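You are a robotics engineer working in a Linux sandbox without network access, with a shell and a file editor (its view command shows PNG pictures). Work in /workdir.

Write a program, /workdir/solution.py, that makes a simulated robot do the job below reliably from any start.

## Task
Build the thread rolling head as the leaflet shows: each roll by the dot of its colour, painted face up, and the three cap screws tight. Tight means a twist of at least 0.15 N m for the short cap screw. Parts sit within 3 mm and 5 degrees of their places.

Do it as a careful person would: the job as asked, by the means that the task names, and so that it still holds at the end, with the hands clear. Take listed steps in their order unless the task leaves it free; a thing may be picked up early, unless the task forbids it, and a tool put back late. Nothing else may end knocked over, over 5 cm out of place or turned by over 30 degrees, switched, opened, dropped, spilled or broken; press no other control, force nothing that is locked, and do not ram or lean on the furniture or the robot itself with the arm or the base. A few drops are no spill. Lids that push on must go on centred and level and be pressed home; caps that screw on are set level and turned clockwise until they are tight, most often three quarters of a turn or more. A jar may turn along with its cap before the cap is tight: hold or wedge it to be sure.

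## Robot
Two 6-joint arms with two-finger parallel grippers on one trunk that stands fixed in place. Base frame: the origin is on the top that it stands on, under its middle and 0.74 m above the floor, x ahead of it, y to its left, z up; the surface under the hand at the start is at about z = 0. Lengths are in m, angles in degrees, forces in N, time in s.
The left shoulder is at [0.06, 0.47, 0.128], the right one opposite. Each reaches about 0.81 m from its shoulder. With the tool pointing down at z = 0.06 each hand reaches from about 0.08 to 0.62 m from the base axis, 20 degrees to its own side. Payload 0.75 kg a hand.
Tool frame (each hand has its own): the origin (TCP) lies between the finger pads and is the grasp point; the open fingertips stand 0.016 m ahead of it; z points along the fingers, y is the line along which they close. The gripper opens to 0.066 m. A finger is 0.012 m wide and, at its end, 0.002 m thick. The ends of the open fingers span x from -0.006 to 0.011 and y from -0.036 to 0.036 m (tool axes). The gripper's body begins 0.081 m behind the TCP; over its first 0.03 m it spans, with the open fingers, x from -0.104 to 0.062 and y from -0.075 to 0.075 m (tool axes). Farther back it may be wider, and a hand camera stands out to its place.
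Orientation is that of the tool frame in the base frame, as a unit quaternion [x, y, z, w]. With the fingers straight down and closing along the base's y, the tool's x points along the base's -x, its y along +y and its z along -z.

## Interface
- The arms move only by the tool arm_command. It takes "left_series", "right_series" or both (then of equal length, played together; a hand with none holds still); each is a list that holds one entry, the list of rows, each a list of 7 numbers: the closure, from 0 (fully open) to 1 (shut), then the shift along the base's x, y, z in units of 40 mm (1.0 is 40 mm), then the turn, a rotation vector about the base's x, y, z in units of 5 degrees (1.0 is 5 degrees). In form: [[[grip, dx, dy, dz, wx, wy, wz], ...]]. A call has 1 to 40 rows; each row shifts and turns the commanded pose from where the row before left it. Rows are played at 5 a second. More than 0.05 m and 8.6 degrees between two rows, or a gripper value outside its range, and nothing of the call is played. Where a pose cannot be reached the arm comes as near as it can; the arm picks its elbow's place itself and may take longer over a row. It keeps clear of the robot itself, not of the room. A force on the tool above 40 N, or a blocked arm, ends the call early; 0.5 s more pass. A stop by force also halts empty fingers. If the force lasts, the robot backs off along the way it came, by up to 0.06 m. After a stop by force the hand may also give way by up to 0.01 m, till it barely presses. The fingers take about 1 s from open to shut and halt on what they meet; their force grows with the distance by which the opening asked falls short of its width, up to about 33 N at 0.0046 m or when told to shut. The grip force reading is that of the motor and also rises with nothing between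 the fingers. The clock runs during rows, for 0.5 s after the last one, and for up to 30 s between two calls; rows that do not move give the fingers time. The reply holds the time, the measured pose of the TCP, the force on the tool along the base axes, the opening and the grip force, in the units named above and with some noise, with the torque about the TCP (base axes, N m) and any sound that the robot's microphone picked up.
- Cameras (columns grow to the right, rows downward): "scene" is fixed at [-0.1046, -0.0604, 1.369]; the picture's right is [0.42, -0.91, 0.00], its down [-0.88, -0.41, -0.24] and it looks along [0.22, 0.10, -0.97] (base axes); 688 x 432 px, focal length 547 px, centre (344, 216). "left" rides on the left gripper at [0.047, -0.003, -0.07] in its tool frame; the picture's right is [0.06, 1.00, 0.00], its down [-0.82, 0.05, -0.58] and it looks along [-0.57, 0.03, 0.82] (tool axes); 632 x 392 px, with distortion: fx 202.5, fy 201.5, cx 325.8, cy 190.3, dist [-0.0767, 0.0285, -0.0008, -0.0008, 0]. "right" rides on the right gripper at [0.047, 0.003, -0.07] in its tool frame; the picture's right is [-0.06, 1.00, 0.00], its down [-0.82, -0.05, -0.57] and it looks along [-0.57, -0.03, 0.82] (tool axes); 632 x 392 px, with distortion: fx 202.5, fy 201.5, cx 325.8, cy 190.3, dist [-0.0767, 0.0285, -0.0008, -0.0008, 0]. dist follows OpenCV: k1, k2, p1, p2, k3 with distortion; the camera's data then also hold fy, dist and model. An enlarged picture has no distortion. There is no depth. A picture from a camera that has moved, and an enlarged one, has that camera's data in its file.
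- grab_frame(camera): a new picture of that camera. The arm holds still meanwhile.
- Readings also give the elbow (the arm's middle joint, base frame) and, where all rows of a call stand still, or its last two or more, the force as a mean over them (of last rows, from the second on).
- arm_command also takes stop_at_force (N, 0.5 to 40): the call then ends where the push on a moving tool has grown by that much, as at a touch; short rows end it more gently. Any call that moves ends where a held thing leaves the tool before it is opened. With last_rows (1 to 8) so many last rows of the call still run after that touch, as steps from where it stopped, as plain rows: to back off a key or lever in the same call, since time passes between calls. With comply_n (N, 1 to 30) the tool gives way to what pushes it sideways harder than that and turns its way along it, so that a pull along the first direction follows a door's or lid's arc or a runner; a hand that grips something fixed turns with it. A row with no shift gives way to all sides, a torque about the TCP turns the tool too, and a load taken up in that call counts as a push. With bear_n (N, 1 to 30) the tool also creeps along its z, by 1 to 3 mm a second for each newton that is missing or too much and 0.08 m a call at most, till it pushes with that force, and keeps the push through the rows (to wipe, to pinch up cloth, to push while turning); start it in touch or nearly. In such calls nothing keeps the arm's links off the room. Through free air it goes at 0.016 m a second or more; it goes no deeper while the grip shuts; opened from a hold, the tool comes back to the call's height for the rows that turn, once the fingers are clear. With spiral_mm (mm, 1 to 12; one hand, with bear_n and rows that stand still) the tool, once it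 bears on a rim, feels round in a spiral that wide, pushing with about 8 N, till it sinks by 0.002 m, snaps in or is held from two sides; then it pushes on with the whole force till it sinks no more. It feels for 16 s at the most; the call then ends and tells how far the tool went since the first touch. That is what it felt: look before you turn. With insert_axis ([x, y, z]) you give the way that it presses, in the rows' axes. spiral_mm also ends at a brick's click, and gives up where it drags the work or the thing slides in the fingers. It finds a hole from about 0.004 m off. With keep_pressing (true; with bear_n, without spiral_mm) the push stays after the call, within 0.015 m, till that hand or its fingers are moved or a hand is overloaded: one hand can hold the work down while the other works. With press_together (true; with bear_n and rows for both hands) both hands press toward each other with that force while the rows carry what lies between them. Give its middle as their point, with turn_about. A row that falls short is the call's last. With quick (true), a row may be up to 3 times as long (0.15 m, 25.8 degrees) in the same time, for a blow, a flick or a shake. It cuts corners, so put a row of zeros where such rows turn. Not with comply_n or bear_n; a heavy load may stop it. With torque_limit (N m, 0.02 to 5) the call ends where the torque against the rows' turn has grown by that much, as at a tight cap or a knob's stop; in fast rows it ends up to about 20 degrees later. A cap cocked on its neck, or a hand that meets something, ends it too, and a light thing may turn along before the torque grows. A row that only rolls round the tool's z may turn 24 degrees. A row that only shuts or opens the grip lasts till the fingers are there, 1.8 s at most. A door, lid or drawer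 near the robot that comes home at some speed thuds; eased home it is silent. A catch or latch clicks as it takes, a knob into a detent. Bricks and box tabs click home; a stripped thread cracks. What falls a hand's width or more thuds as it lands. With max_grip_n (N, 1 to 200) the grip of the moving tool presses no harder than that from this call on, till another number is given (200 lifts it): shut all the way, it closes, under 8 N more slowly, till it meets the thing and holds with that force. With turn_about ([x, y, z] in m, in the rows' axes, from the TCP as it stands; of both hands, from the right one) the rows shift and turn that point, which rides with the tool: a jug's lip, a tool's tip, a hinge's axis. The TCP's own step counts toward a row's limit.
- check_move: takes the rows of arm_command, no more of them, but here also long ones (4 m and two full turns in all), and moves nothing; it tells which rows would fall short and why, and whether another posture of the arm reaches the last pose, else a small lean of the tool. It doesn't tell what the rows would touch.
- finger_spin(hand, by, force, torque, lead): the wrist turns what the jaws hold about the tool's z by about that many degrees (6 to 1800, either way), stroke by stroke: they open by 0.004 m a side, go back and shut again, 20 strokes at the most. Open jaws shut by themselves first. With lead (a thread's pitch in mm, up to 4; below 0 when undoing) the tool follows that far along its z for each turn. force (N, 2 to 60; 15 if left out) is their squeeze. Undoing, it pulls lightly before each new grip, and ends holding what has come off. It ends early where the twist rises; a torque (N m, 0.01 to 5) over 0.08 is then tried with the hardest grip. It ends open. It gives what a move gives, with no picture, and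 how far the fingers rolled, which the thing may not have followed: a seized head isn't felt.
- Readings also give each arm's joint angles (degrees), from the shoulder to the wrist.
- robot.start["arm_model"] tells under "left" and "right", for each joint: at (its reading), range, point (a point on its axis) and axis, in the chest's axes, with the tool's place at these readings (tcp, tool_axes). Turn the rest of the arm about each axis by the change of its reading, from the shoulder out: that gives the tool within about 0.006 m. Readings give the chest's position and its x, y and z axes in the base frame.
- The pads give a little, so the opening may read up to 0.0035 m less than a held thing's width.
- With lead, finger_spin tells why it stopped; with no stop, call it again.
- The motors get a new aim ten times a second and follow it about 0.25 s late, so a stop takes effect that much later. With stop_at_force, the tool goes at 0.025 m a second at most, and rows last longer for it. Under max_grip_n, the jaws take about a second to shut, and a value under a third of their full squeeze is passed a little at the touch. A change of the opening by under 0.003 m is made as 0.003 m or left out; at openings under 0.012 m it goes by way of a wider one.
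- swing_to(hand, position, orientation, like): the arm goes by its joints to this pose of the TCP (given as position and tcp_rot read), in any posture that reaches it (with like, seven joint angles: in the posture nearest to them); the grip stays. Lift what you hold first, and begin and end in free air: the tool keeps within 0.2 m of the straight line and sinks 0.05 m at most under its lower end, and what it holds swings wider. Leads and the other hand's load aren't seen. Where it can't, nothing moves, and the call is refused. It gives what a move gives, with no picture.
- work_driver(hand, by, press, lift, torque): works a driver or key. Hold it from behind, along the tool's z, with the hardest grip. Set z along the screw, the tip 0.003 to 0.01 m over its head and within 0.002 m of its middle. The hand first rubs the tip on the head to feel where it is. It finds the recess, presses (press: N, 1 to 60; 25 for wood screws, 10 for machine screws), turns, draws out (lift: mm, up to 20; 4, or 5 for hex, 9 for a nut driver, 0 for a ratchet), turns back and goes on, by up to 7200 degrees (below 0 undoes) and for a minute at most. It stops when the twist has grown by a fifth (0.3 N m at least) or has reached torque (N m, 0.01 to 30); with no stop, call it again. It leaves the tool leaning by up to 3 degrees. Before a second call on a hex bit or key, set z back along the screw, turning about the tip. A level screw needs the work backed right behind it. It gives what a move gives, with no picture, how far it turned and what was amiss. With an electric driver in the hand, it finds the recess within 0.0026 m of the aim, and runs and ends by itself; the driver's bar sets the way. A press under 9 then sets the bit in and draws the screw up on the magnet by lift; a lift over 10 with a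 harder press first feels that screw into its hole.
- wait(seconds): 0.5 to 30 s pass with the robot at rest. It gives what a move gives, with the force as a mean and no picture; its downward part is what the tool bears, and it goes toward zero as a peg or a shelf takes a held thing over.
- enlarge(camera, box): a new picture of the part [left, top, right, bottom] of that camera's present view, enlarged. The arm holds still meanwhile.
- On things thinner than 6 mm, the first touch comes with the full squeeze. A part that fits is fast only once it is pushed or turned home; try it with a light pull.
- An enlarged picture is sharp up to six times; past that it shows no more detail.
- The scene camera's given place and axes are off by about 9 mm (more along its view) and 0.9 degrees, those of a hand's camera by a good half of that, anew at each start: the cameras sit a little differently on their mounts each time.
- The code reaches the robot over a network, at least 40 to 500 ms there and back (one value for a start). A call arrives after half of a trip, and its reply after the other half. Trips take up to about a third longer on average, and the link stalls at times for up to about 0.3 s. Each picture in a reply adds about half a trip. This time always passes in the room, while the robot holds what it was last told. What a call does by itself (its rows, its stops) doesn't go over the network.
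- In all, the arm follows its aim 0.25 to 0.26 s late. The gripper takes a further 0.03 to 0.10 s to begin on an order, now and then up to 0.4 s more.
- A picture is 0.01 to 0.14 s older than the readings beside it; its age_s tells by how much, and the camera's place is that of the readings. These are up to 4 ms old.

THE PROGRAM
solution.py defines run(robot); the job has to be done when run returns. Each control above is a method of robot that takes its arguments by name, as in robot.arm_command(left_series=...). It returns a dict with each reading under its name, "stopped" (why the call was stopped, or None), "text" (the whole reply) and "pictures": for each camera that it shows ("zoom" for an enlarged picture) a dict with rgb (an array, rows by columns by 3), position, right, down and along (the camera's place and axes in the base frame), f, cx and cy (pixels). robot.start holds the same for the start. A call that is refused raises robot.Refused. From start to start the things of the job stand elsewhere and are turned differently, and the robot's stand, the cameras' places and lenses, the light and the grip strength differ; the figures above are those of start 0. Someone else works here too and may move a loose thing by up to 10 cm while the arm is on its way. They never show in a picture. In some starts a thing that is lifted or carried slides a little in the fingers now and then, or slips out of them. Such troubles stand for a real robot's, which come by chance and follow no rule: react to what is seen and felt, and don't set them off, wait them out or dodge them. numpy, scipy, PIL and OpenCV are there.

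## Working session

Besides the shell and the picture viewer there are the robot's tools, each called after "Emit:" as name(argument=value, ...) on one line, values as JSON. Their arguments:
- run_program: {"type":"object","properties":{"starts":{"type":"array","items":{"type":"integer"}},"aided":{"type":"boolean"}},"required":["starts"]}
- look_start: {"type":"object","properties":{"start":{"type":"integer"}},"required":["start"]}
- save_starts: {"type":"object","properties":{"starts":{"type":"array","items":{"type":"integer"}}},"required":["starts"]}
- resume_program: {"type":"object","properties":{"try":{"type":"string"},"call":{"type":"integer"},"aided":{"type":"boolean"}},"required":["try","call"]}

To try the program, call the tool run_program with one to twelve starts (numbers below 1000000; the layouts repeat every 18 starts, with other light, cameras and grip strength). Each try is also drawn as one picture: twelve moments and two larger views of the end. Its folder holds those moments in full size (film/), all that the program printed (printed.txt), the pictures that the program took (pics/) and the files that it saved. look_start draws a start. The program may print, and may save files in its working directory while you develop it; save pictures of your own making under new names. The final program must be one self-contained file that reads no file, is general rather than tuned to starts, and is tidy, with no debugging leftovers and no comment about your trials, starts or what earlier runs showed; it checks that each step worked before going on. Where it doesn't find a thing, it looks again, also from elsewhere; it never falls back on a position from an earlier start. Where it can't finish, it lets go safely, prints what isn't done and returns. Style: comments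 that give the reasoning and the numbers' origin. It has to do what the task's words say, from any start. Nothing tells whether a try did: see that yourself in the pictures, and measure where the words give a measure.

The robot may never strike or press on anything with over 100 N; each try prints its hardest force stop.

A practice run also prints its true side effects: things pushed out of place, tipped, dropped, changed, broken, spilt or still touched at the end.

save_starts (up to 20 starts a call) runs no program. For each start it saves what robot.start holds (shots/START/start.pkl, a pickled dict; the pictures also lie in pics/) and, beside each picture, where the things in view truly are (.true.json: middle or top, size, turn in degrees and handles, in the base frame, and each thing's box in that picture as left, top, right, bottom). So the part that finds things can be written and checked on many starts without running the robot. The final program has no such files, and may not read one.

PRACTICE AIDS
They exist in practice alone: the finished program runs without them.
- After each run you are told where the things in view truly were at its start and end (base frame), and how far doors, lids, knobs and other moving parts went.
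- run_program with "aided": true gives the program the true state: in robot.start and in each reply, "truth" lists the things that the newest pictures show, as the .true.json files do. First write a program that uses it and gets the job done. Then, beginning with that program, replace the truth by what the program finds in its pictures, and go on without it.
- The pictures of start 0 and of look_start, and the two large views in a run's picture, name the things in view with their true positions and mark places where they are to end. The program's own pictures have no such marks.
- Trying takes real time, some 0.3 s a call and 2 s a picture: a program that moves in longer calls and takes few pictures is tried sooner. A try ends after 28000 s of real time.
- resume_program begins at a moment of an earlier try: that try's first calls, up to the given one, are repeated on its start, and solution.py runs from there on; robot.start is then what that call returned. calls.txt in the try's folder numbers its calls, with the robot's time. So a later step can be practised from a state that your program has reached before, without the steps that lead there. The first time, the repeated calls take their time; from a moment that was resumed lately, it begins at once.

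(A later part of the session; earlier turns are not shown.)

```bash
cd /workdir; cat src/p8r_recover.py src/p8t_turn.py src/p5_bench.py
```

```text
# ---------------------------------------------------------------- putting things right

class Recovering(Handling):
    """Gets clear after a trouble, and finds out anew where everything is."""

    def __init__(self, robot):
        super().__init__(robot)
        self.hunches = []       # sightings of dropped parts, each with the camera's place
        self.followed = []      # those that have been looked into

    def back_off(self, arm):
        """Open fingers that hold nothing loose, and lift the hand slowly out of the work."""
        arm.read(self.robot.wait(seconds=1))
        arm.feel_load()
        if not arm.held and arm.opening > 2 * MM:
            arm.set_opening(arm.opening + TO_LET_GO)
        for up in np.arange(OVER_HEAD - arm.pose(PINCH)[2], 0, -10 * MM):
            if arm.reaches(arm.pose.shifted(up * EZ)):
                return arm.ease_to(arm.pose.shifted(up * EZ), step=8 * MM, touching=True)

    def get_clear(self, and_park=False):
        """Bring both hands out of the work and empty them, as far as that can be done."""
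        for arm in self.arms:
            for action in (self.back_off, self.put_aside) + (self.park,) * and_park:
                try:
                    if arm.held or action != self.put_aside:
                        action(arm)
                except (Trouble, self.robot.Refused) as trouble:
                    print(f"Trouble: {trouble}")
                    self.robot.say('TROUBLE in get_clear', trouble)  #DBG

    def take_stock(self):
        """Find the head and all the parts, from more places as long as something is missing."""
        bench = self.bench
        shots = self.survey()
        if self.handled:
            self.review_head()
        self.hunches, self.followed = [], []
        self.look_for_fallen(shots)
        self.follow_hunches()
        for ledge in bench.ledges():
            for shot in self.while_fallen(self.close_ups(ledge.mean(0), 90 * MM, count=4)):
                self.robot.tag = 'ledge'  #DBG
                self.take_in([shot])
                self.look_for_fallen([shot], ledge)
            self.follow_hunches(ledge)
        more = self.closer_pictures()
        while bench.missing() and (pictures := next(more, None)) is not None:
            shots += pictures
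            self.take_in(pictures if bench.all_of(LEAFLET) else shots)
            self.look_for_fallen(pictures)
            self.follow_hunches()
            self.robot.say('closer: missing', [s.name for s in bench.missing()])  #DBG
        if bench.missing() and self.mirages:        # one of these may have been real after all
            self.mirages = []
            self.take_in(shots)

    def fallen(self):
        """The kinds of parts of which one is missing that may have slipped out of a hand."""
        return [shape for shape in self.bench.missing() if shape in self.handled]

    def while_fallen(self, shots):
        """Takes these pictures only as long as such a part is missing."""
        while self.fallen() and (shot := next(shots, None)):
            yield shot

    def look_for_fallen(self, shots, ledge=None):
        """Search pictures for dropped parts, on the bench and on a ledge. From one side, edges and
        shadows can look like a part; so it is a hunch till a picture from elsewhere bears it out."""
        bench = self.bench
        for shot in shots:
            for shape in self.fallen():
                solids = bench.solids()
                found = find_fallen(shot, shape, solids)
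                if ledge is not None:
                    found += find_perched(shot, shape, ledge, solids)
                    found += [thing for block in bench.blocks() if block.shape.holds is shape for hole in block.shape.holes
                              for thing in find_leaning(shot, shape, block.pose * hole, block.solids)]
                for eye, hunch in self.hunches:
                    if hunch.shape is shape and length(eye - shot.camera.p) > 40 * MM:
                        again = best_of([fit(shot, shape, hunch.pose, AGAIN, solids=solids)], 0.55, 0.4)
                        for thing in filter(hunch.is_like, found + again):
                            bench.note(max(hunch, thing, key=lambda t: t.quality))
                            self.robot.say('fallen', shape.name, thing.centre / MM, thing.pose.axis, hunch.support, thing.support)  #DBG
                self.hunches += [(shot.camera.p, thing) for thing in found]
                for thing in found: self.robot.say('  hunch', shape.name, thing.centre / MM, thing.pose.axis, thing.support)  #DBG

    def follow_hunches(self, ledge=None):
        """Take close pictures of the best few places at which one picture showed a dropped part."""
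        for _ in range(3):
            fresh = [thing for _, thing in self.hunches if thing.shape in self.fallen()
                     and not any(map(thing.is_like, self.bench.things + self.followed))]
            if not fresh:
                return
            best = max(fresh, key=lambda thing: thing.quality)
            self.followed.append(best)
            self.robot.tag = 'hunch'  #DBG
            for shot in self.while_fallen(self.close_ups(best.centre, 70 * MM)):
                self.look_for_fallen([shot], ledge)

    def push_free(self, shape):
        """Push a part that the fingers cannot take where it lies; returns whether there was a way."""
        options = [(cost, arm, thing, start, shift) for arm in self.arms for thing in self.bench.all_of(shape)
                   for cost, start, shift in pushes(self.bench, arm, thing) if cost < np.inf]
        if not options:
            return False
        _, arm, thing, start, shift = min(options, key=lambda option: option[0])
        self.robot.tag = 'push'; self.robot.say('push', shape.name, arm.name, _, thing.centre / MM, shift / MM, start.axis)  #DBG
        self.go(arm, start.shifted(RISE * EZ))
        start = start.shifted((self.look_at(arm, thing).centre - thing.centre) * (1, 1, 0))
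        self.handled.add(shape)
        self.come_down(arm, start, FORK)
        arm.ease_to(start.shifted(shift), PINCH, 4 * MM, touching=True)
        arm.ease_to(start.shifted(0.9 * shift + 30 * MM * EZ), PINCH, touching=True)
        return True

    def review_head(self):
        """If the parts of the present step do not add up, see which of them sit on the head: one
        may have dropped into its place, or have been drawn out of it again."""
        bench = self.bench
        keys = bench.step()
        if any(bench.count(shape) != PARTS.count(shape) for shape, _ in keys):
            for key in keys:
                if key not in bench.mounted:
                    bench.mount(key, unscrewed(key))
            self.doubtful = list(dict.fromkeys(self.doubtful + keys))
        if self.doubtful:
            self.confirm()


# ---------------------------------------------------------------- turning screws

PITCH = 1.25 * MM               # of an M8 thread
TURNING_GRIP = 27.5 * MM * EZ   # on a screw; the fingertips then stay 4.5 mm clear of the plate
NEARLY_HOME = 0.6 * MM          # a screw's height is reckoned from its turns, to about half of this
TIGHT = 0.15                    # N m, from the task
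NOTCH = 6 * DEG                 # on its seat a screw's twist grows by about 0.08 N m in this much


class Turning:
    """Fingers that turn a screw by the wrist's last joint; a roll is a reading of that joint. They
    start open round its head, with the tool at the pose upright."""

    def __init__(self, bench, arm, key, upright):
        self.bench, self.arm, self.key, self.upright = bench, arm, key, upright
        self.first, self.last = arm.roll_room()
        self.roll = self.middle = arm.solve(upright.p, upright.R)[5]
        self.depth = 0.0        # how much lower than TURNING_GRIP the fingers hold

    def stance(self, roll, height):
        """The hand turns about its pinch, or else the head would work out of the fingers."""
        R = self.upright.R @ about(EZ, roll - self.middle)
        return Pose((self.bench.head.pose * seat(*self.key))(TURNING_GRIP + height * EZ) - R @ PINCH, R)

    def grip(self, roll, deep=False):
        """Take a new grip at that roll. A deep one is safe from slipping off the head, but may
        miss its flats and give little twist."""
        arm = self.arm
        pose = self.stance(roll, self.bench.height(self.key) - deep * MM)
        arm.set_opening(SCREW.width + TO_TAKE)
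        if abs(roll - self.roll) > 5 * NOTCH:       # open fingers that swing round would brush the boss
            arm.ease_to(arm.pose.shifted(12 * MM * EZ), PINCH, 8 * MM)
            arm.roll_to(roll)
            arm.ease_to(pose.shifted(9 * MM * EZ), PINCH)
            arm.trim(pose, PINCH, 1.2 * MM)
        else:
            arm.roll_to(roll)
        arm.settle(pose, PINCH, (2.5 if deep else 1.3) * MM, 1.8 * MM)
        arm.set_opening(0)
        if not SCREW.width - SQUEEZE < arm.opening < SCREW.width + 1.5 * MM:
            raise Trouble("the fingers missed the screw")
        # From here the hand must not rise, or it would lift a screw that has not yet caught.
        self.roll, self.depth = roll, 2 * deep * MM - min(arm.off_by(pose, PINCH)[2], 0)

    def turn_by(self, angle, pause=0):
        """Turn the screw, following its thread down."""
        height = self.bench.height(self.key)
        angles = np.linspace(0, angle, int(angle / (8 * DEG)) + 2)[1:]
        heights = np.maximum(height - angles / (2 * np.pi) * PITCH, 0)
        path = self.arm.through([self.stance(self.roll + a, h - self.depth) for a, h in zip(angles, heights)])
        self.bench.mount(self.key, seat(*self.key).shifted(heights[-1] * EZ))
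        self.roll += angle
        self.arm.play(path, touching=True, pause=pause)

    def run_down(self):
        """Turn the screw in long strokes till it is nearly home."""
        while (angle := (self.bench.height(self.key) - NEARLY_HOME) / PITCH * 2 * np.pi) > NOTCH:
            self.grip(self.first, deep=True)
            self.turn_by(min(angle, self.last - self.first))
            self.arm.robot.say('  stroke', self.bench.height(self.key) / MM, self.arm.opening / MM, self.arm.torque[2] * 100, self.arm.off_by(self.stance(self.roll, self.bench.height(self.key)), PINCH) / MM)  #DBG

    def pull(self):
        """Turn on notch by notch till the head resists so much that it prises the fingers apart or
        aside; going on from there would throw it out of them. Returns the most twist felt, as a
        list of one, or an empty list if the wrist comes to its end first."""
        arm = self.arm
        least, twist, start = arm.opening, 0.0, arm.pose(PINCH)
        felt = []  #DBG
        while self.roll + NOTCH < self.last:
            self.turn_by(NOTCH, pause=2)
            least, twist = min(least, arm.opening), max(twist, arm.torque[2])
            felt.append(round(arm.torque[2] * 100))  #DBG
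            if arm.opening > least + 0.55 * MM or length((arm.pose(PINCH) - start)[:2]) > 2.5 * MM:
                arm.robot.say('  pull', len(felt), felt[-6:], (arm.opening - least) / MM, (arm.pose(PINCH) - start) / MM, arm.reply[arm.name + '_finger_force'], [(round(t['centre'][2] * 1e3), t['yaw']) for t in arm.robot.truth or [] if 'cap screw' in t['name'] and length(np.array(t['centre'][:2]) - arm.pose.p[:2]) < .02])  #DBG
                return [twist]
        return []

    def draw_tight(self):
        """Pull till the twist has surely passed the mark. Its reading scatters by 0.03 N m, and a
        weak grip gives little more than is asked for; but each pull draws the screw a little
        tighter. So the less they pass the mark by, the more pulls are made. Returns their median."""
        twists = []
        for _ in range(14):
            # A new grip three notches back meets the head as it did before the twist rose, and
            # so does one half a turn farther back.
            back = max(self.roll - 3 * NOTCH, self.first)
            self.grip(back if back < self.last - 10 * NOTCH else back - np.pi)
            twists += self.pull()
            if len(twists) > 1 and sum(max(twist - TIGHT, 0) for twist in twists) > 0.25:
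                break
        if not twists or np.median(twists) < TIGHT:
            raise Trouble("the screw does not get tight")
        return np.median(twists)


# ---------------------------------------------------------------- what is where

FINGER_SKIN = FINGER.skin(5 * MM)
HAND_SKIN = np.vstack([solid.skin(16 * MM) for solid in HAND])
FAR = 30 * MM           # gaps wider than this are all the same
# The leaflet's steps. A seat is known by its key: the part's shape and the spindle's or post's number.
STEPS = [[(shape, i) for i, shape in enumerate(shapes)] for shapes in ([SPINDLE] * 3, [RING] * 3, ROLLS, [PLATE], [SCREW] * 3)]
PARTS = [shape for keys in STEPS for shape, _ in keys]
THE_PLATE = (PLATE, 0)
MIDDLE = (0.30, 0.04)   # of the bench, where both arms reach well
THREAD = 8 * MM         # how far a screw that rests on its thread is above its seat


def hand_points(opening, load=None):
    """Points on the hand and its load in the tool frame, and the gap that each must keep: little
    at the fingertips, which are placed exactly, more where the hand's shape is only roughly known."""
    finger = FINGER_SKIN + opening / 2 * EY
    points = np.vstack([finger, finger * (1, -1, 1), HAND_SKIN] + ([load.pose(load.shape.skin)] if load else []))
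    return points, np.interp(points[:, 2], (-0.08, -0.03, TIP), (8 * MM, 1.5 * MM, 1 * MM))


def seat(shape, i):
    """The pose of a part in the finished head, at the i-th spindle or post, in the body's frame."""
    place, z = {SPINDLE: (SEATS[i], BODY_TOP - JOURNAL), RING: (SEATS[i], BODY_TOP), PLATE: ((0, 0), POST_TOP),
                SCREW: (POSTS[i], POST_TOP + PLATE_TOP - SHANK)}.get(shape, (SEATS[i], BODY_TOP + RING_HEIGHT))
    return Pose(np.r_[place, z] * MM)


def unscrewed(key):
    """The pose of a part that has just been put on: a screw still stands above its seat."""
    return seat(*key).shifted(THREAD * EZ * (key[0] is SCREW))


class Bench:
    """The things on the bench as they were last seen, and the head as far as it is built."""

    def __init__(self, arms):
        self.fixed = [Thing(TRUNK, Pose())] + [Thing(STAND, flat(*arm.shoulder[:2])) for arm in arms]
        self.arms, self.things = arms, [Thing(UNSEEN, Pose())]
        self.head = None
        self.mounted = {}       # (shape, i): the part, in the body's frame

    def all_of(self, shape):
        return [thing for thing in self.things if thing.shape is shape]

    def choices(self, shape):
        """The loose parts of a kind; a lying spindle twice, as either end may be its top. One that
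        has dropped onto the head is in the way of the others, and so the only choice."""
        things = self.all_of(shape)
        things = [t for t in things if length((t.centre - self.head.centre)[:2]) < 57 * MM] or things
        over = Pose(2 * shape.middle, about(EY, np.pi))
        return things + [Thing(shape, t.pose * over) for t in things if shape is SPINDLE and lying(t.pose)]

    def blocks(self):
        return self.all_of(SPINDLE_BLOCK) + self.all_of(SCREW_BLOCK)

    def solids(self, but=None):
        return [solid for thing in self.fixed + self.things + [self.head] if thing is not but for solid in thing.solids]

    def ledges(self):
        """Grids of points on the raised faces on which a dropped part may come to rest."""
        x, y = np.mgrid[-87:88:3, -57:58:3].reshape(2, -1) * MM
        top = POST_TOP + PLATE_TOP if THE_PLATE in self.mounted else BODY_TOP
        for thing, z in [(self.head, top)] + [(block, BLOCK_TOP) for block in self.blocks()]:
            points = thing.pose(np.c_[x, y, np.full(len(x), z * MM)])
            under, over = (np.min([solid.gap(points + up * EZ) for solid in thing.solids], 0) for up in (-MM, 4 * MM))
            yield points[(under < 0) & (over > 3 * MM)]

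    def count(self, shape):
        """How many things of a kind are known: on the bench, on the head or in a hand."""
        known = self.things + list(self.mounted.values()) + [arm.held for arm in self.arms if arm.held]
        return sum(thing.shape is shape for thing in known)

    def missing(self):
        """The kinds of things that must be somewhere but have not all been seen."""
        wanted = PARTS + [SPINDLE_BLOCK, SCREW_BLOCK, LEAFLET]
        return [shape for shape in dict.fromkeys(wanted) if self.count(shape) < wanted.count(shape)]

    def forget(self):
        """Drop the loose parts, which are to be found anew. The blocks and the leaflet stay in the
        way where they were, until they are seen again."""
        self.things = [Thing(t.shape, t.pose) for t in self.things if t.shape in (SPINDLE_BLOCK, SCREW_BLOCK, LEAFLET)]

    def note(self, thing):
        """Take in a sighting; of two sightings of one thing the better stays."""
        single = PARTS.count(thing.shape) < 2
        same = [t for t in self.all_of(thing.shape) if single or length(t.centre - thing.centre) < 12 * MM]
        if all(t.quality < thing.quality for t in same):
            self.things = [t for t in self.things if t not in same] + [thing]

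    def swap(self, old, new=None):
        self.things = [t for t in self.things if length(t.centre - old.centre) > 1 * MM] + ([new] if new else [])

    def step(self):
        """The seats of the leaflet's first step that is not finished, or else of its last."""
        return next((keys for keys in STEPS if any(key not in self.mounted for key in keys)), STEPS[-1])

    def open_seats(self):
        """The seats at which the next part may go on."""
        keys = [key for key in self.step() if key not in self.mounted]
        return [key for key in keys if key[0] is keys[0][0]]

    def height(self, key):
        """How far a part on the head is above its seat."""
        return self.mounted[key].pose.p[2] - seat(*key).p[2]

    def head_shape(self):
        """The body with what it carries. These parts have play, so only its own edges are used."""
        solids = [solid for part in self.mounted.values() for solid in part.solids]
        edges = BODY.top
        for solid in solids:
            edges = edges[solid.gap(edges[:, 0] + 0.5 * MM * EZ) > 0]
        return Shape("head", BODY.solids + solids, [edges], hiding=BODY.hiding + solids)

    def mount(self, key, pose=None):
        """Count a part as on the head, at a pose in the body's frame; with none, as not on it."""
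        self.mounted.pop(key, None)
        if pose:
            self.mounted[key] = Thing(key[0], pose)
        self.head = Thing(self.head_shape(), self.head.pose)

    def solids_near(self, thing):
        """What might hide pieces of a thing."""
        others = [t for t in self.things + [self.head] if t and t is not thing and t.shape.name != "unseen"]
        return [solid for t in others if 2 * MM < length(t.centre - thing.centre) < 0.16 for solid in t.solids]

    def free_places(self, shape, but=None):
        """Places on the bench with room for a part and the fingers, the most central first."""
        spots = np.array([(x, y, 5 * MM) for x in np.arange(0.18, 0.45, 0.02) for y in np.arange(-0.2, 0.42, 0.02)])
        others = [t for t in self.fixed + self.things + [self.head] if t is not but]
        room = np.min([solid.gap(spots) for t in others for solid in t.obstacles], 0)
        spots = spots[room > length((shape.corners - shape.middle)).max() + 25 * MM]
        return sorted(spots, key=lambda spot: length(spot[:2] - MIDDLE))

    def room(self, p, R, hand, but=None):
        """For tool poses (n, 3) and (n, 3, 3): how much farther than it must the hand stays from
        the bench and from all the things but one."""
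        points, reserve = hand
        at = (points @ np.swapaxes(R, 1, 2) + p[:, None]).reshape(-1, 3)
        gaps = np.minimum(at[:, 2], FAR)
        for thing in self.fixed + self.things + [self.head]:
            if thing is None or thing is but:
                continue
            low, high = thing.corners.min(0) - FAR, thing.corners.max(0) + FAR
            near = np.flatnonzero((at[:, 2] < high[2]) & (at[:, 0] > low[0]) & (at[:, 0] < high[0])
                                  & (at[:, 1] > low[1]) & (at[:, 1] < high[1]))
            for solid in thing.obstacles if len(near) else ():
                gaps[near] = np.minimum(gaps[near], solid.gap(at[near]))
        return (gaps.reshape(len(p), len(points)) - reserve).min(1, initial=FAR)
```

```bash
cd /workdir; cat src/p6_plan.py src/p4_find.py
```

```text
# ---------------------------------------------------------------- choosing poses and ways

RISE = 65 * MM                  # the hand comes and goes straight up and down by at least this
TO_TAKE, TO_LET_GO = 10 * MM, 6 * MM        # how much wider than a part the fingers open
CLEAR = 12 * MM                 # kept from everything in fast moves, which cut corners
LOOK = unit([-0.15, 0, 1])      # the middle of what the camera sees past the fingers, in the tool frame
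FORK = 5 * MM                   # fingers this far apart push a round part without its slipping aside
PUSH = 45 * MM


def costs(bench, arm, p, R, hand, but=None):
    """What speaks against each of the tool poses for taking or leaving a part; inf: impossible."""
    q = arm.solve(p, R, SPARE)
    lean = angle_between(R[:, :, 2], -EZ)
    fine = ~np.isnan(q[:, 0] + arm.solve(p + RISE * EZ, R, SPARE / 2)[:, 0]) & (lean < 62 * DEG)
    cost = np.full(len(p), np.inf)
    q, room = q[fine], bench.room(p[fine], R[fine], hand, but)
    cost[fine] = ((lean[fine] / (25 * DEG))**2 + 4 * np.maximum(1 - room / (3.5 * MM), 0) + np.where(room < 0, np.inf, 0)
                  + np.maximum(1 - room / (15 * MM), 0) + (q[:, 3] / (70 * DEG))**2 + (q[:, 5] / (140 * DEG))**4
                  + np.maximum(1 - q[:, 4] / (35 * DEG), 0) * 8 + (np.maximum(70 * DEG - q[:, 2], 0) / (12 * DEG))**2
                  + (np.maximum(q[:, 2] - 140 * DEG, 0) / (6 * DEG))**2
                  + sum(12 * np.exp(-(length(q - bad) / (15 * DEG))**2) for bad in arm.shunned))
    return cost


def lowest(p, R, opening):
    """The height of the fingers' lowest corner, for tool poses (n, 3) and (n, 3, 3)."""
    return p[:, 2] + (np.vstack([finger.corners for finger in fingers(opening)]) @ R[:, 2].T).min(0)


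def grasps(bench, arm, thing):
    """The ways to take a part, the best first: each its cost, its kind and the tool's pose in the
    part's frame. Ways of one kind differ only by a turn under which the part looks the same."""
    shape, pose = thing.shape, thing.pose
    spin, lean = (x.ravel() for x in np.meshgrid(SPINS, np.arange(-24, 24) * 7.5 * DEG))
    kinds = np.arange(len(spin)) // 24 * 24 + (np.arange(len(spin)) % 8 if shape is PLATE else 0)
    if lying(pose):
        spin = spin + np.arctan2(pose.R[2, 1], pose.R[2, 0])
    R = pose.R @ pointing(spin, lean)
    # The fingers close level, or at a pinch one step of 15 degrees off that.
    fine = (np.abs(R[:, 2, 1]) < 0.27) & (R[:, 2, 2] < -0.45)
    R, kinds = R[fine], kinds[fine]
    p = pose(shape.grip) - R @ PINCH
    # A low part is taken a little higher if a corner of the fingertips would touch its ground.
    p[:, 2] += np.clip(thing.corners[:, 2].min() + 2 * MM - lowest(p, R, shape.width + TO_TAKE), 0, 2.5 * MM)
    cost = costs(bench, arm, p, R, hand_points(shape.width + TO_TAKE)) + 8 * (np.abs(R[:, 2, 1]) > 0.13)
    return [(cost[k], kinds[k], pose.inverse() * Pose(p[k], R[k])) for k in np.argsort(cost) if cost[k] < np.inf]


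def placing(bench, arm, shape, hold, target, but=None, graze=0.0):
    """The best way to leave a part, held so, at a target: its cost and the part's pose there.
    graze is how much nearer to things the hand may come than is planned for otherwise."""
    poses = [target * flat(0, 0, 0, spin) for spin in (THIRDS if shape is PLATE else SPINS)]
    if lying(target):
        drop = [abs((pose * hold).R[2, 1]) for pose in poses]
        poses = [pose for pose, d in zip(poses, drop) if d < min(drop) + 0.05]
    tools = [pose * hold for pose in poses]
    points, reserve = hand_points(shape.width + TO_LET_GO)
    cost = costs(bench, arm, np.array([t.p for t in tools]), np.array([t.R for t in tools]),
                 (points, reserve - graze), but)
    return cost.min(), poses[np.argmin(cost)]


def transfer(bench, arm, thing, target, ways=None):
    """The best hold with which an arm can both take a part and leave it at a target: its cost and
    the tool's pose in the part's frame."""
    best, tried = (np.inf, None), set()
    for cost, kind, hold in grasps(bench, arm, thing) if ways is None else ways:
        if cost >= best[0]:
            break
        if kind not in tried:
            tried.add(kind)
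            best = min(best, (cost + placing(bench, arm, thing.shape, hold, target, thing)[0], hold), key=lambda b: b[0])
    return best


def pushes(bench, arm, thing):
    """Ways to push a loose part toward more room and the middle of the bench: each its cost, the
    tool's pose just behind the part, and the shift."""
    others, floor = bench.solids(thing), thing.corners[:, 2].min()
    others = [solid for solid in others if solid.corners[:, 2].max() > floor + 5 * MM]
    skin, hand = thing.pose(thing.shape.skin), [x[::2] for x in hand_points(FORK)]
    yaw, way, tilt = (x.ravel() for x in np.meshgrid(SPINS[::2], SPINS[::3], np.array([0, 15, 30]) * DEG))
    R = (turn(heading(way) * tilt[:, None]) @ pointing(yaw))[(tilt > 0) | (way == 0)]

    def room(shift):
        return min(solid.gap(skin + shift).min() for solid in others)

    for ahead in heading(SPINS):
        if min(room(share * PUSH * ahead) for share in (0.25, 0.5, 1)) < np.clip(room(0) - MM, -2 * MM, 3 * MM):
            continue
        along, aside = ((skin - thing.centre) @ v for v in (ahead, np.cross(EZ, ahead)))
        p = thing.centre + (along[np.abs(aside) < 10 * MM].min() - 9 * MM) * ahead - R @ (PINCH[0], 0, TIP)
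        p[:, 2] += floor + 2.5 * MM - lowest(p, R, FORK)
        cost = costs(bench, arm, p, R, hand)
        for share in (0.5, 1):
            fine = cost < np.inf
            cost[fine] += costs(bench, arm, p[fine] + share * PUSH * ahead, R[fine], hand, thing)
        end = (thing.centre + PUSH * ahead)[:2]
        cramped = max(0.2 - min(length(end - fixed.centre[:2]) for fixed in bench.fixed), 0)    # beside the robot
        cost = (cost / 10 + np.abs(R[:, :, 1] @ ahead) + (cramped - min(room(PUSH * ahead), 40 * MM)) / (10 * MM)
                + length(end - MIDDLE) / (40 * MM))
        yield cost.min(), Pose(p[np.argmin(cost)], R[np.argmin(cost)]), PUSH * ahead


def route(bench, arm, goal):
    """Rows to the pose goal: straight up as far as needed, across, and straight down. Beside
    something tall no way may be fully clear; then the roomiest is taken slowly."""
    hand, here = hand_points(arm.opening, arm.held), arm.pose

    def raised(pose, level):
        higher = [pose.shifted(up * EZ) for up in np.arange(max(level - pose.p[2], 0), 0, -0.01)]
        return next((x for x in higher if arm.reaches(x)), pose)

    def rows(start, stops, end, step):
        return ((arm.line(start, step) if start is not here else [])
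                + [q for a, b in zip(stops, stops[1:]) for q in arm.between(a, b, step)]
                + (arm.line(goal, min(step, 20 * MM), end) if end is not goal else []))

    if not arm.reaches(goal):
        raise Trouble("a pose is out of reach")
    most, way = min(bench.room(here.p[None], here.R[None], hand)[0] - 2 * MM, 3 * MM), None
    for detour, level in itertools.product((False, True), (0, 0.06, 0.09, 0.12, 0.15, 0.18, 0.22, 0.26, 0.32)):
        start, end = raised(here, level), raised(goal, level)
        stops = [arm.q if start is here else arm.solve(start.p, start.R), arm.solve(end.p, end.R)]
        if detour:                  # by way of a pose over the middle of the bench
            stops.insert(1, arm.solve(np.array([0.28, arm.shoulder[1] / 2, 0.28]), pointing(0)))
        checked = np.array([stops[0]] + [q for a, b in zip(stops, stops[1:]) for q in arm.between(a, b, 15 * MM)])
        room = bench.room(*arm.tools(checked), hand).min()
        with suppress(Trouble):
            if room >= CLEAR:
                return rows(start, stops, end, (25 if arm.held else 35) * MM)
            if room > most:
                way, most = rows(start, stops, end, 12 * MM), room
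    if way is None:
        raise Trouble("there is no free way")
    arm.robot.say('  cramped way', most / MM)  #DBG
    return way


def views(bench, arm, point, distances, tilts, asides=(0,)):
    """Readings at which the camera sees a point from these distances and tilts (degrees), that far
    aside in its picture, with the hand well clear; and each one's distance and tilt."""
    yaw, way, tilt, aside, far = (x.ravel() for x in np.meshgrid(
        np.arange(12) * 30 * DEG, np.arange(8) * 45 * DEG, np.multiply(tilts, DEG), np.multiply(asides, DEG), distances))
    R = turn(heading(way) * tilt[:, None]) @ pointing(yaw, np.arcsin(LOOK[0]))
    p = point - far[:, None] * (R @ about(EX, aside) @ LOOK) - R @ arm.mount.p
    q = arm.solve(p, R, SPARE)
    fine = (np.abs(q[:, 3]) < 75 * DEG) & (q[:, 4] > 25 * DEG) & (np.abs(q[:, 5]) < 140 * DEG) & ((tilt > 0) | (way == 0))
    fine &= (q[:, 1] > -35 * DEG) & (length((p - arm.shoulder)[:, :2]) > 0.16)      # else it folds onto itself
    for bad in arm.shunned:
        fine &= length(q - bad) > 15 * DEG
    fine[fine] = bench.room(p[fine], R[fine], [x[::4] for x in hand_points(FULL_OPENING, arm.held)]) > 1.7 * CLEAR
    return q[fine], far[fine], tilt[fine]


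def varied_views(bench, arm, point, count=8):
    """Views for the calibration: each as unlike the others as can be in its joint angles, and near."""
    q, far, _ = views(bench, arm, point, (0.17, 0.24, 0.32, 0.42), (12, 27, 42))
    if len(q) < 10 * count:         # the point is far from this arm
        q, far, _ = views(bench, arm, point, (0.24, 0.32, 0.42, 0.52), (0, 14, 28, 42), (-30, -15, 0, 15, 30))
    if len(q) < count:
        raise Trouble(f"the {arm.name} camera cannot look at the body")
    scaled, chosen = q * (1, 1, 1, 1, 1, 0.5), [np.argmin(far)]
    while len(chosen) < count:
        chosen.append(np.argmax(length(scaled[:, None] - scaled[chosen]).min(1) / far**0.7))
    return [arm.true(x) for x in sorted(q[chosen], key=lambda x: x[5])]


def vantage(bench, arm, near):
    """A pose like near, but shifted so that the camera sees enough of the head past the load, and
    the load against the mat rather than against the head."""
    ahead = unit(near.R[:, 0] * (1, 1, 0))
    shifts = [x * ahead + y * np.cross(EZ, ahead) + z * EZ for x, y, z in
              itertools.product((0, -0.03, -0.06, 0.04), (0, -0.05, 0.05, -0.08, 0.08, -0.12, 0.12), (0, 0.04, 0.09))]
    poses = [near.shifted(d) for d in shifts if arm.reaches(near.shifted(d))] or [near]
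    room = bench.room(np.array([x.p for x in poses]), np.array([x.R for x in poses]), hand_points(arm.opening, arm.held))
    backdrop = drum(57, 0, 80).at(bench.head.pose)

    def merit(pose):
        view = View(arm, pose)
        beyond = view.on_level(view.project(pose(arm.held.pose(arm.held.shape.corners))), 0)
        return (min(view.visible(bench.head.shape, bench.head.pose)[1], 0.3) - length(pose.p - near.p)
                - 0.3 * backdrop.hides(view.camera.p, beyond).mean())

    return max([near] + [pose for pose, free in zip(poses, room) if free > CLEAR], key=merit)


# ---------------------------------------------------------------- finding things in a picture
# Colour patches propose places; a thing counts as found where its outline then fits the edges.

ON_BENCH = (0.02, 0.02, 1.0 * MM, 0.15 * DEG, 0.15 * DEG, 0.3)      # how a resting thing may stray
AT_LEVEL = (0.02, 0.02, 0.15 * MM, 0.1 * DEG, 0.1 * DEG, 0.3)       # one too small to tell its distance
ON_LEDGE = (0.02, 0.02, 0.5 * MM, 2 * DEG, 2 * DEG, 0.3)            # it may dip into a hole there
LEANING = (5 * MM, 5 * MM, 0.5 * MM, 5 * DEG, 5 * DEG, 0.3)
AGAIN = (1 * MM, 1 * MM, 1 * MM, 2 * DEG, 2 * DEG, 2 * DEG)             # from one picture to the next
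ANYHOW = (0.02, 0.02, 0.02, 0.1, 0.1, 0.1)


def best_of(things, least_support, least_seen=0.3):
    """The best supported of some fits as a list of one, or an empty list."""
    things = [t for t in things if t.support >= least_support and t.seen >= least_seen]
    return sorted(things, key=lambda t: t.support * t.seen**0.3)[-1:]


def refit(shot, shape, pose, sigma, reach, solids=()):
    """A coarse fit and a fine one after it."""
    coarse = fit(shot, shape, pose, sigma, reach, solids=solids)
    if sigma is not ANYHOW:         # the second fit must not stray from the level any farther
        coarse.pose.p[2] = pose.p[2]
    return fit(shot, shape, coarse.pose, sigma, 1.5 * MM, solids=solids) if coarse.support > 0.12 else coarse


def find_body(shot, shape, rolls):
    """The body by any two of its coloured marks: the dots, and the rolls that it carries."""
    marks = [[(np.r_[dot, BODY_TOP] * MM, 45, 200)] for dot in DOTS]
    for i in rolls:
        marks[i].append((np.r_[SEATS[i], BODY_TOP + RING_HEIGHT + ROLL_HEIGHT] * MM, 300, 750))
    seen = [[(mark, blob.centre) for mark, least, most in own for blob in shot.blobs(shot.mask(paint), mark[2], least, most)]
            for paint, own in zip(PAINTS, marks)]
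    found = []
    for first, second in itertools.combinations(seen, 2):
        for (mark_a, a), (mark_b, b) in itertools.product(first, second):
            model, apart = (mark_b - mark_a)[:2], (b - a)[:2]
            size = length(model) / length(apart)
            if abs(size - 1) > 0.17:
                continue
            R = about(EZ, np.arctan2(*apart[::-1]) - np.arctan2(*model[::-1]))
            middle = (a + b) / 2
            if not shot.arm.calibrated:             # the marks' spacing tells the distance better
                middle = shot.camera.p + (middle - shot.camera.p) * size
            pose = Pose(middle - R @ (mark_a + mark_b) / 2, R)
            found.append(refit(shot, shape, pose, ON_BENCH if shot.arm.calibrated else ANYHOW, 5 * MM))
    return best_of(found, 0.55)


def find_annuli(shot, shape, paint, area):
    """Rings and upright rolls, by their coloured faces of that area (mm^2)."""
    found = []
    for blob in shot.blobs(shot.mask(paint), shape.height, 0.5 * area, 1.9 * area):
        thing = refit(shot, shape, resting(shape, blob.centre), ON_BENCH, 4 * MM)
        face = thing.pose(rim(shape.width * 0.37, shape.height))
        if shot.share(paint, face) > 0.7:
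            found += best_of([thing], 0.52, 0.5)
    return found


def find_plate(shot):
    """The plate by its black boss amid pale metal; its turn is found by trying."""
    found = []
    for blob in shot.blobs(shot.mask("black"), 17 * MM, 300, 2200):
        if shot.share("pale", blob.centre * (1, 1, 0) + rim(31 * MM, PLATE_TOP * MM, count=24)) >= 0.35:
            found += [refit(shot, PLATE, resting(PLATE, blob.centre, yaw * DEG), ON_BENCH, 6 * MM) for yaw in range(0, 120, 15)]
    return best_of(found, 0.55, 0.45)


def find_tilted_plate(shot):
    """The plate where it has dropped onto or against something. Its boss gives a line of sight,
    along which every height, tilt and turn is tried; it is big enough to show them all."""
    tilt, way, spin = (x.ravel() for x in np.meshgrid(np.arange(0, 80, 15) * DEG, SPINS, np.arange(0, 120, 10) * DEG))
    R = (turn(heading(way) * tilt[:, None]) @ about(EZ, spin))[(tilt > 0) | (way == 0)]
    edges = PLATE.top[::2]
    points, outward = (v @ np.swapaxes(R, 1, 2) for v in (edges[:, 0] - PLATE.grip, edges[:, 2]))
    found = []
    for blob in shot.blobs(shot.mask("black"), 50 * MM, 250, 2200):
        trials = []
        for boss in (shot.on_level(shot.project(blob.centre), z * MM) for z in range(20, 111, 10)):
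            possible = (points[..., 2].min(1) + boss[2] > -5 * MM) & (R[..., 2] @ unit(shot.camera.p - boss) > 0.5)
            if possible.any():
                places, beyond = (shot.project(boss + points[possible] + far * outward[possible]) for far in (0, MM))
                scores = votes(shot, places, unit(beyond - places), edges[:, 3], 3 * MM * shot.scale(boss))
                trials += [(scores[k], boss, R[possible][k]) for k in np.argsort(-scores)[:2]]
        for _, boss, turned in sorted(trials, key=lambda trial: -trial[0])[:5]:
            rough = fit(shot, PLATE, Pose(boss - turned @ PLATE.grip, turned), ANYHOW, 7 * MM)
            found.append(refit(shot, PLATE, rough.pose, ANYHOW, 4 * MM))
    return best_of(found, 0.6, 0.45)


def find_lying_screws(shot):
    found = []
    for blob in shot.blobs(shot.mask("black"), 5 * MM, 130, 600):
        if 20 * MM < blob.length < 48 * MM and shot.share("mat", blob.centre + rim(21 * MM, 0, count=24)) > 0.5:
            found += best_of([refit(shot, SCREW, resting(SCREW, blob.centre, blob.yaw + back, SCREW_TILT), AT_LEVEL, 3 * MM)
                              for back in (0, np.pi)], 0.55, 0.7)
    return found


def find_blocks(shot):
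    """Both blocks, by their pale tops. The spindle block must show both its ends; the screw block
    one end, and the key's yellow handle over the other."""
    found = []
    # Strips narrower than a spindle are dropped, or they would join a block to what is behind it.
    size = int(12 * MM * shot.f / shot.camera.p[2]) | 1
    pale = cv2.morphologyEx(shot.mask("pale").astype(np.uint8), cv2.MORPH_OPEN, np.ones((size, size)))
    for blob in shot.blobs(pale, BLOCK_TOP * MM, 2000, 14000):
        if not (blob.length > 0.08 and 0.025 < blob.width < 0.075):
            continue
        fits = []
        for shape, yaw, side in itertools.product((SPINDLE_BLOCK, SCREW_BLOCK), blob.yaw + np.array([0, np.pi]), (0, 12 * MM)):
            along = heading(yaw)
            end = np.percentile((blob.points - blob.centre) @ along, 0.5) + side    # the patch may take in a side
            thing = refit(shot, shape, resting(shape, blob.centre + (end + shape.half) * along, yaw), ON_BENCH, 8 * MM)
            ends = [np.sum(way * thing.proof[:, 0] > shape.half - 0.1 * MM) >= 5 for way in (-1, 1)]
            handle = thing.pose(KEY + np.outer(np.linspace(-0.025, 0.025, 9), EY))
            if ends[0] and (ends[1] if shape is SPINDLE_BLOCK else shot.share("yellow", handle) > 0.5):
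                fits.append(thing)
        found += best_of(fits, 0.6, 0.7)
    return found


def find_standing(shot, holder):
    """The spindles or screws that stand in a block's holes."""
    fits = [fit(shot, holder.shape.holds, holder.pose * hole, (1 * MM, 1 * MM) + AT_LEVEL[2:], 2.5 * MM, solids=holder.solids)
            for hole in holder.shape.holes]
    return [thing for thing in fits if thing.support > 0.55 and len(thing.proof) >= 22]


def find_leaning(shot, shape, pose, solids):
    """A part that leans by up to 20 degrees from a pose, in its hole or on something small."""
    starts = [pose * Pose(R=turn(tilt * DEG * way)) for tilt in (9, 17) for way in heading(SPINS[::2])]
    return best_of([refit(shot, shape, start, LEANING, 4 * MM, solids) for start in starts], 0.66, 0.25)


def strange_patches(shot, shape, solids):
    """Patches on the mat, of about a part's size, that the known solids do not account for."""
    size = int(3 * MM * shot.f / shot.camera.p[2]) | 1      # drops slivers beside those solids
    mask = cv2.morphologyEx(shot.mask("not mat", solids).astype(np.uint8), cv2.MORPH_OPEN, np.ones((size, size)))
    area = shape.width * shape.height / MM**2
    blobs = shot.blobs(mask, min(shape.width, shape.height) / 2, 0.15 * area, 9 * area)
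    return [blob for blob in blobs if 0 < blob.centre[0] < 0.65 and abs(blob.centre[1]) < 0.58]


def find_lying_spindles(shot, solids, yaw=0.0):
    """The flanks of a lying spindle mirror the mat and show no edges, so its grey back has to do.
    Its ends are alike; the one nearer to yaw is taken for its top."""
    found = []
    for blob in strange_patches(shot, SPINDLE, solids):
        if 50 * MM < blob.length < 72 * MM and blob.width < 16 * MM and shot.share("grey", blob.points) > 0.4:
            pose = resting(SPINDLE, blob.centre, yaw + wrap(2 * (blob.yaw - yaw)) / 2, np.pi / 2)
            seen = shot.sees(pose(SPINDLE.corners), solids).mean()
            found.append(Thing(SPINDLE, pose, 1.0, seen, shot.scale(blob.centre)))
    return found


def find_fallen(shot, shape, solids):
    """A dropped part, however it has come to rest; solids are those of the known things."""
    found = find_lying_spindles(shot, solids) if shape is SPINDLE else find_tilted_plate(shot) if shape is PLATE else []
    poses = upright_at(shape, (0, 0)) + overturned_at(shape, (0, 0)) + lying_at(shape, (0, 0)) * (shape is not SPINDLE)
    for blob in strange_patches(shot, shape, solids):
        fits = []
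        for pose in poses:
            place = shot.on_level(shot.project(blob.centre), pose(shape.middle)[2])
            fits.append(refit(shot, shape, pose.shifted(place * (1, 1, 0)), AT_LEVEL, 6 * MM, solids))
        if max(f.support for f in fits) > .45: shot.arm.robot.say('  fallen?', shape.name, blob.centre / MM, blob.area, np.array([f.support * 100 for f in fits]).astype(int), max(fits, key=lambda f: f.support).seen)  #DBG
        found += best_of(fits, 0.62, 0.6)
    return [thing for thing in found if not shape.paint or shot.sees_end(shape, thing.pose)]


def find_perched(shot, shape, ledge, solids):
    """A dropped part on a raised face, given as a grid of points. Colours do not tell it from such
    a ground, so each way of resting is tried at every point."""
    middle, fits = ledge.mean(0), []
    for pose in upright_at(shape, (0, 0)) + overturned_at(shape, (0, 0)) + lying_at(shape, (0, 0), 10 * DEG):
        outline = shape.outline(pose.shifted(middle).inverse()(shot.camera.p))
        _, normals = trace(shot, pose.shifted(middle), outline)
        places = shot.project(pose(outline[:, 0]) + ledge[:, None])
        scores = votes(shot, places, normals, outline[:, 3], max(1.5, 1.5 * MM * shot.scale(middle)))
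        for place in ledge[np.argsort(-scores)[:3]]:
            if min(solid.gap(pose(shape.skin) + place).min() for solid in solids) > -2.5 * MM:
                fits.append(refit(shot, shape, pose.shifted(place), ON_LEDGE, 3 * MM, solids))
                break
    if fits: f = max(fits, key=lambda f: f.support * (f.seen > .5)); shot.arm.robot.say('  perched?', shape.name, f.support, f.seen, f.centre / MM, f.pose.axis)  #DBG
    return [thing for thing in best_of(fits, 0.62, 0.5) if not shape.paint or shot.sees_end(shape, thing.pose)]


def find_leaflet(shots):
    """The leaflet by its front edge: the longest straight line, about across the bench, at which
    the mat turns to paper. It stands behind the parts, more than 0.42 m out."""
    x, y = np.meshgrid(np.arange(0.42, 0.68, 2 * MM), np.arange(-0.4, 0.6, 5 * MM), indexing="ij")
    grid, edge = np.dstack([x, y, 0 * x]), np.zeros(x.shape, bool)
    for shot in shots:
        colours = shot.sample(shot.project(grid))
        seen = shot.sees(grid.reshape(-1, 3)).reshape(x.shape)
        mat, paper = (is_paint(paint, colours) & seen for paint in ("mat", "pale"))
        edge[4:-4] |= mat[:-8] & paper[5:-3] & ~paper[4:-4] & ~mat[8:]
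    points, lines = grid[edge], []
    for yaw in np.arange(-20, 20) * DEG:
        for distance in np.arange(0.40, 0.70, 2 * MM):
            lines.append((np.abs(points @ heading(yaw) - distance) < 4 * MM, yaw, distance))
    on, yaw, distance = max(lines, key=lambda line: line[0].sum())
    if on.sum() < 30:
        return []
    across = np.percentile(points[on] @ heading(yaw + np.pi / 2), (1, 99))
    # Where less than its width was seen, it may stand either way from that.
    return [Thing(LEAFLET, flat(0, 0, 0, yaw) * flat(distance, middle), 1, 1, 1)
            for middle in (across[0] + 0.21, across[1] - 0.21)]


def find_loose(shot):
    """The parts on the bench that a picture shows, but for those that stand in a block."""
    found = find_annuli(shot, RING, "yellow", 290) + find_plate(shot) + find_lying_screws(shot)
    for shape in ROLLS:
        found += find_annuli(shot, shape, shape.paint, 520)
    return found
```

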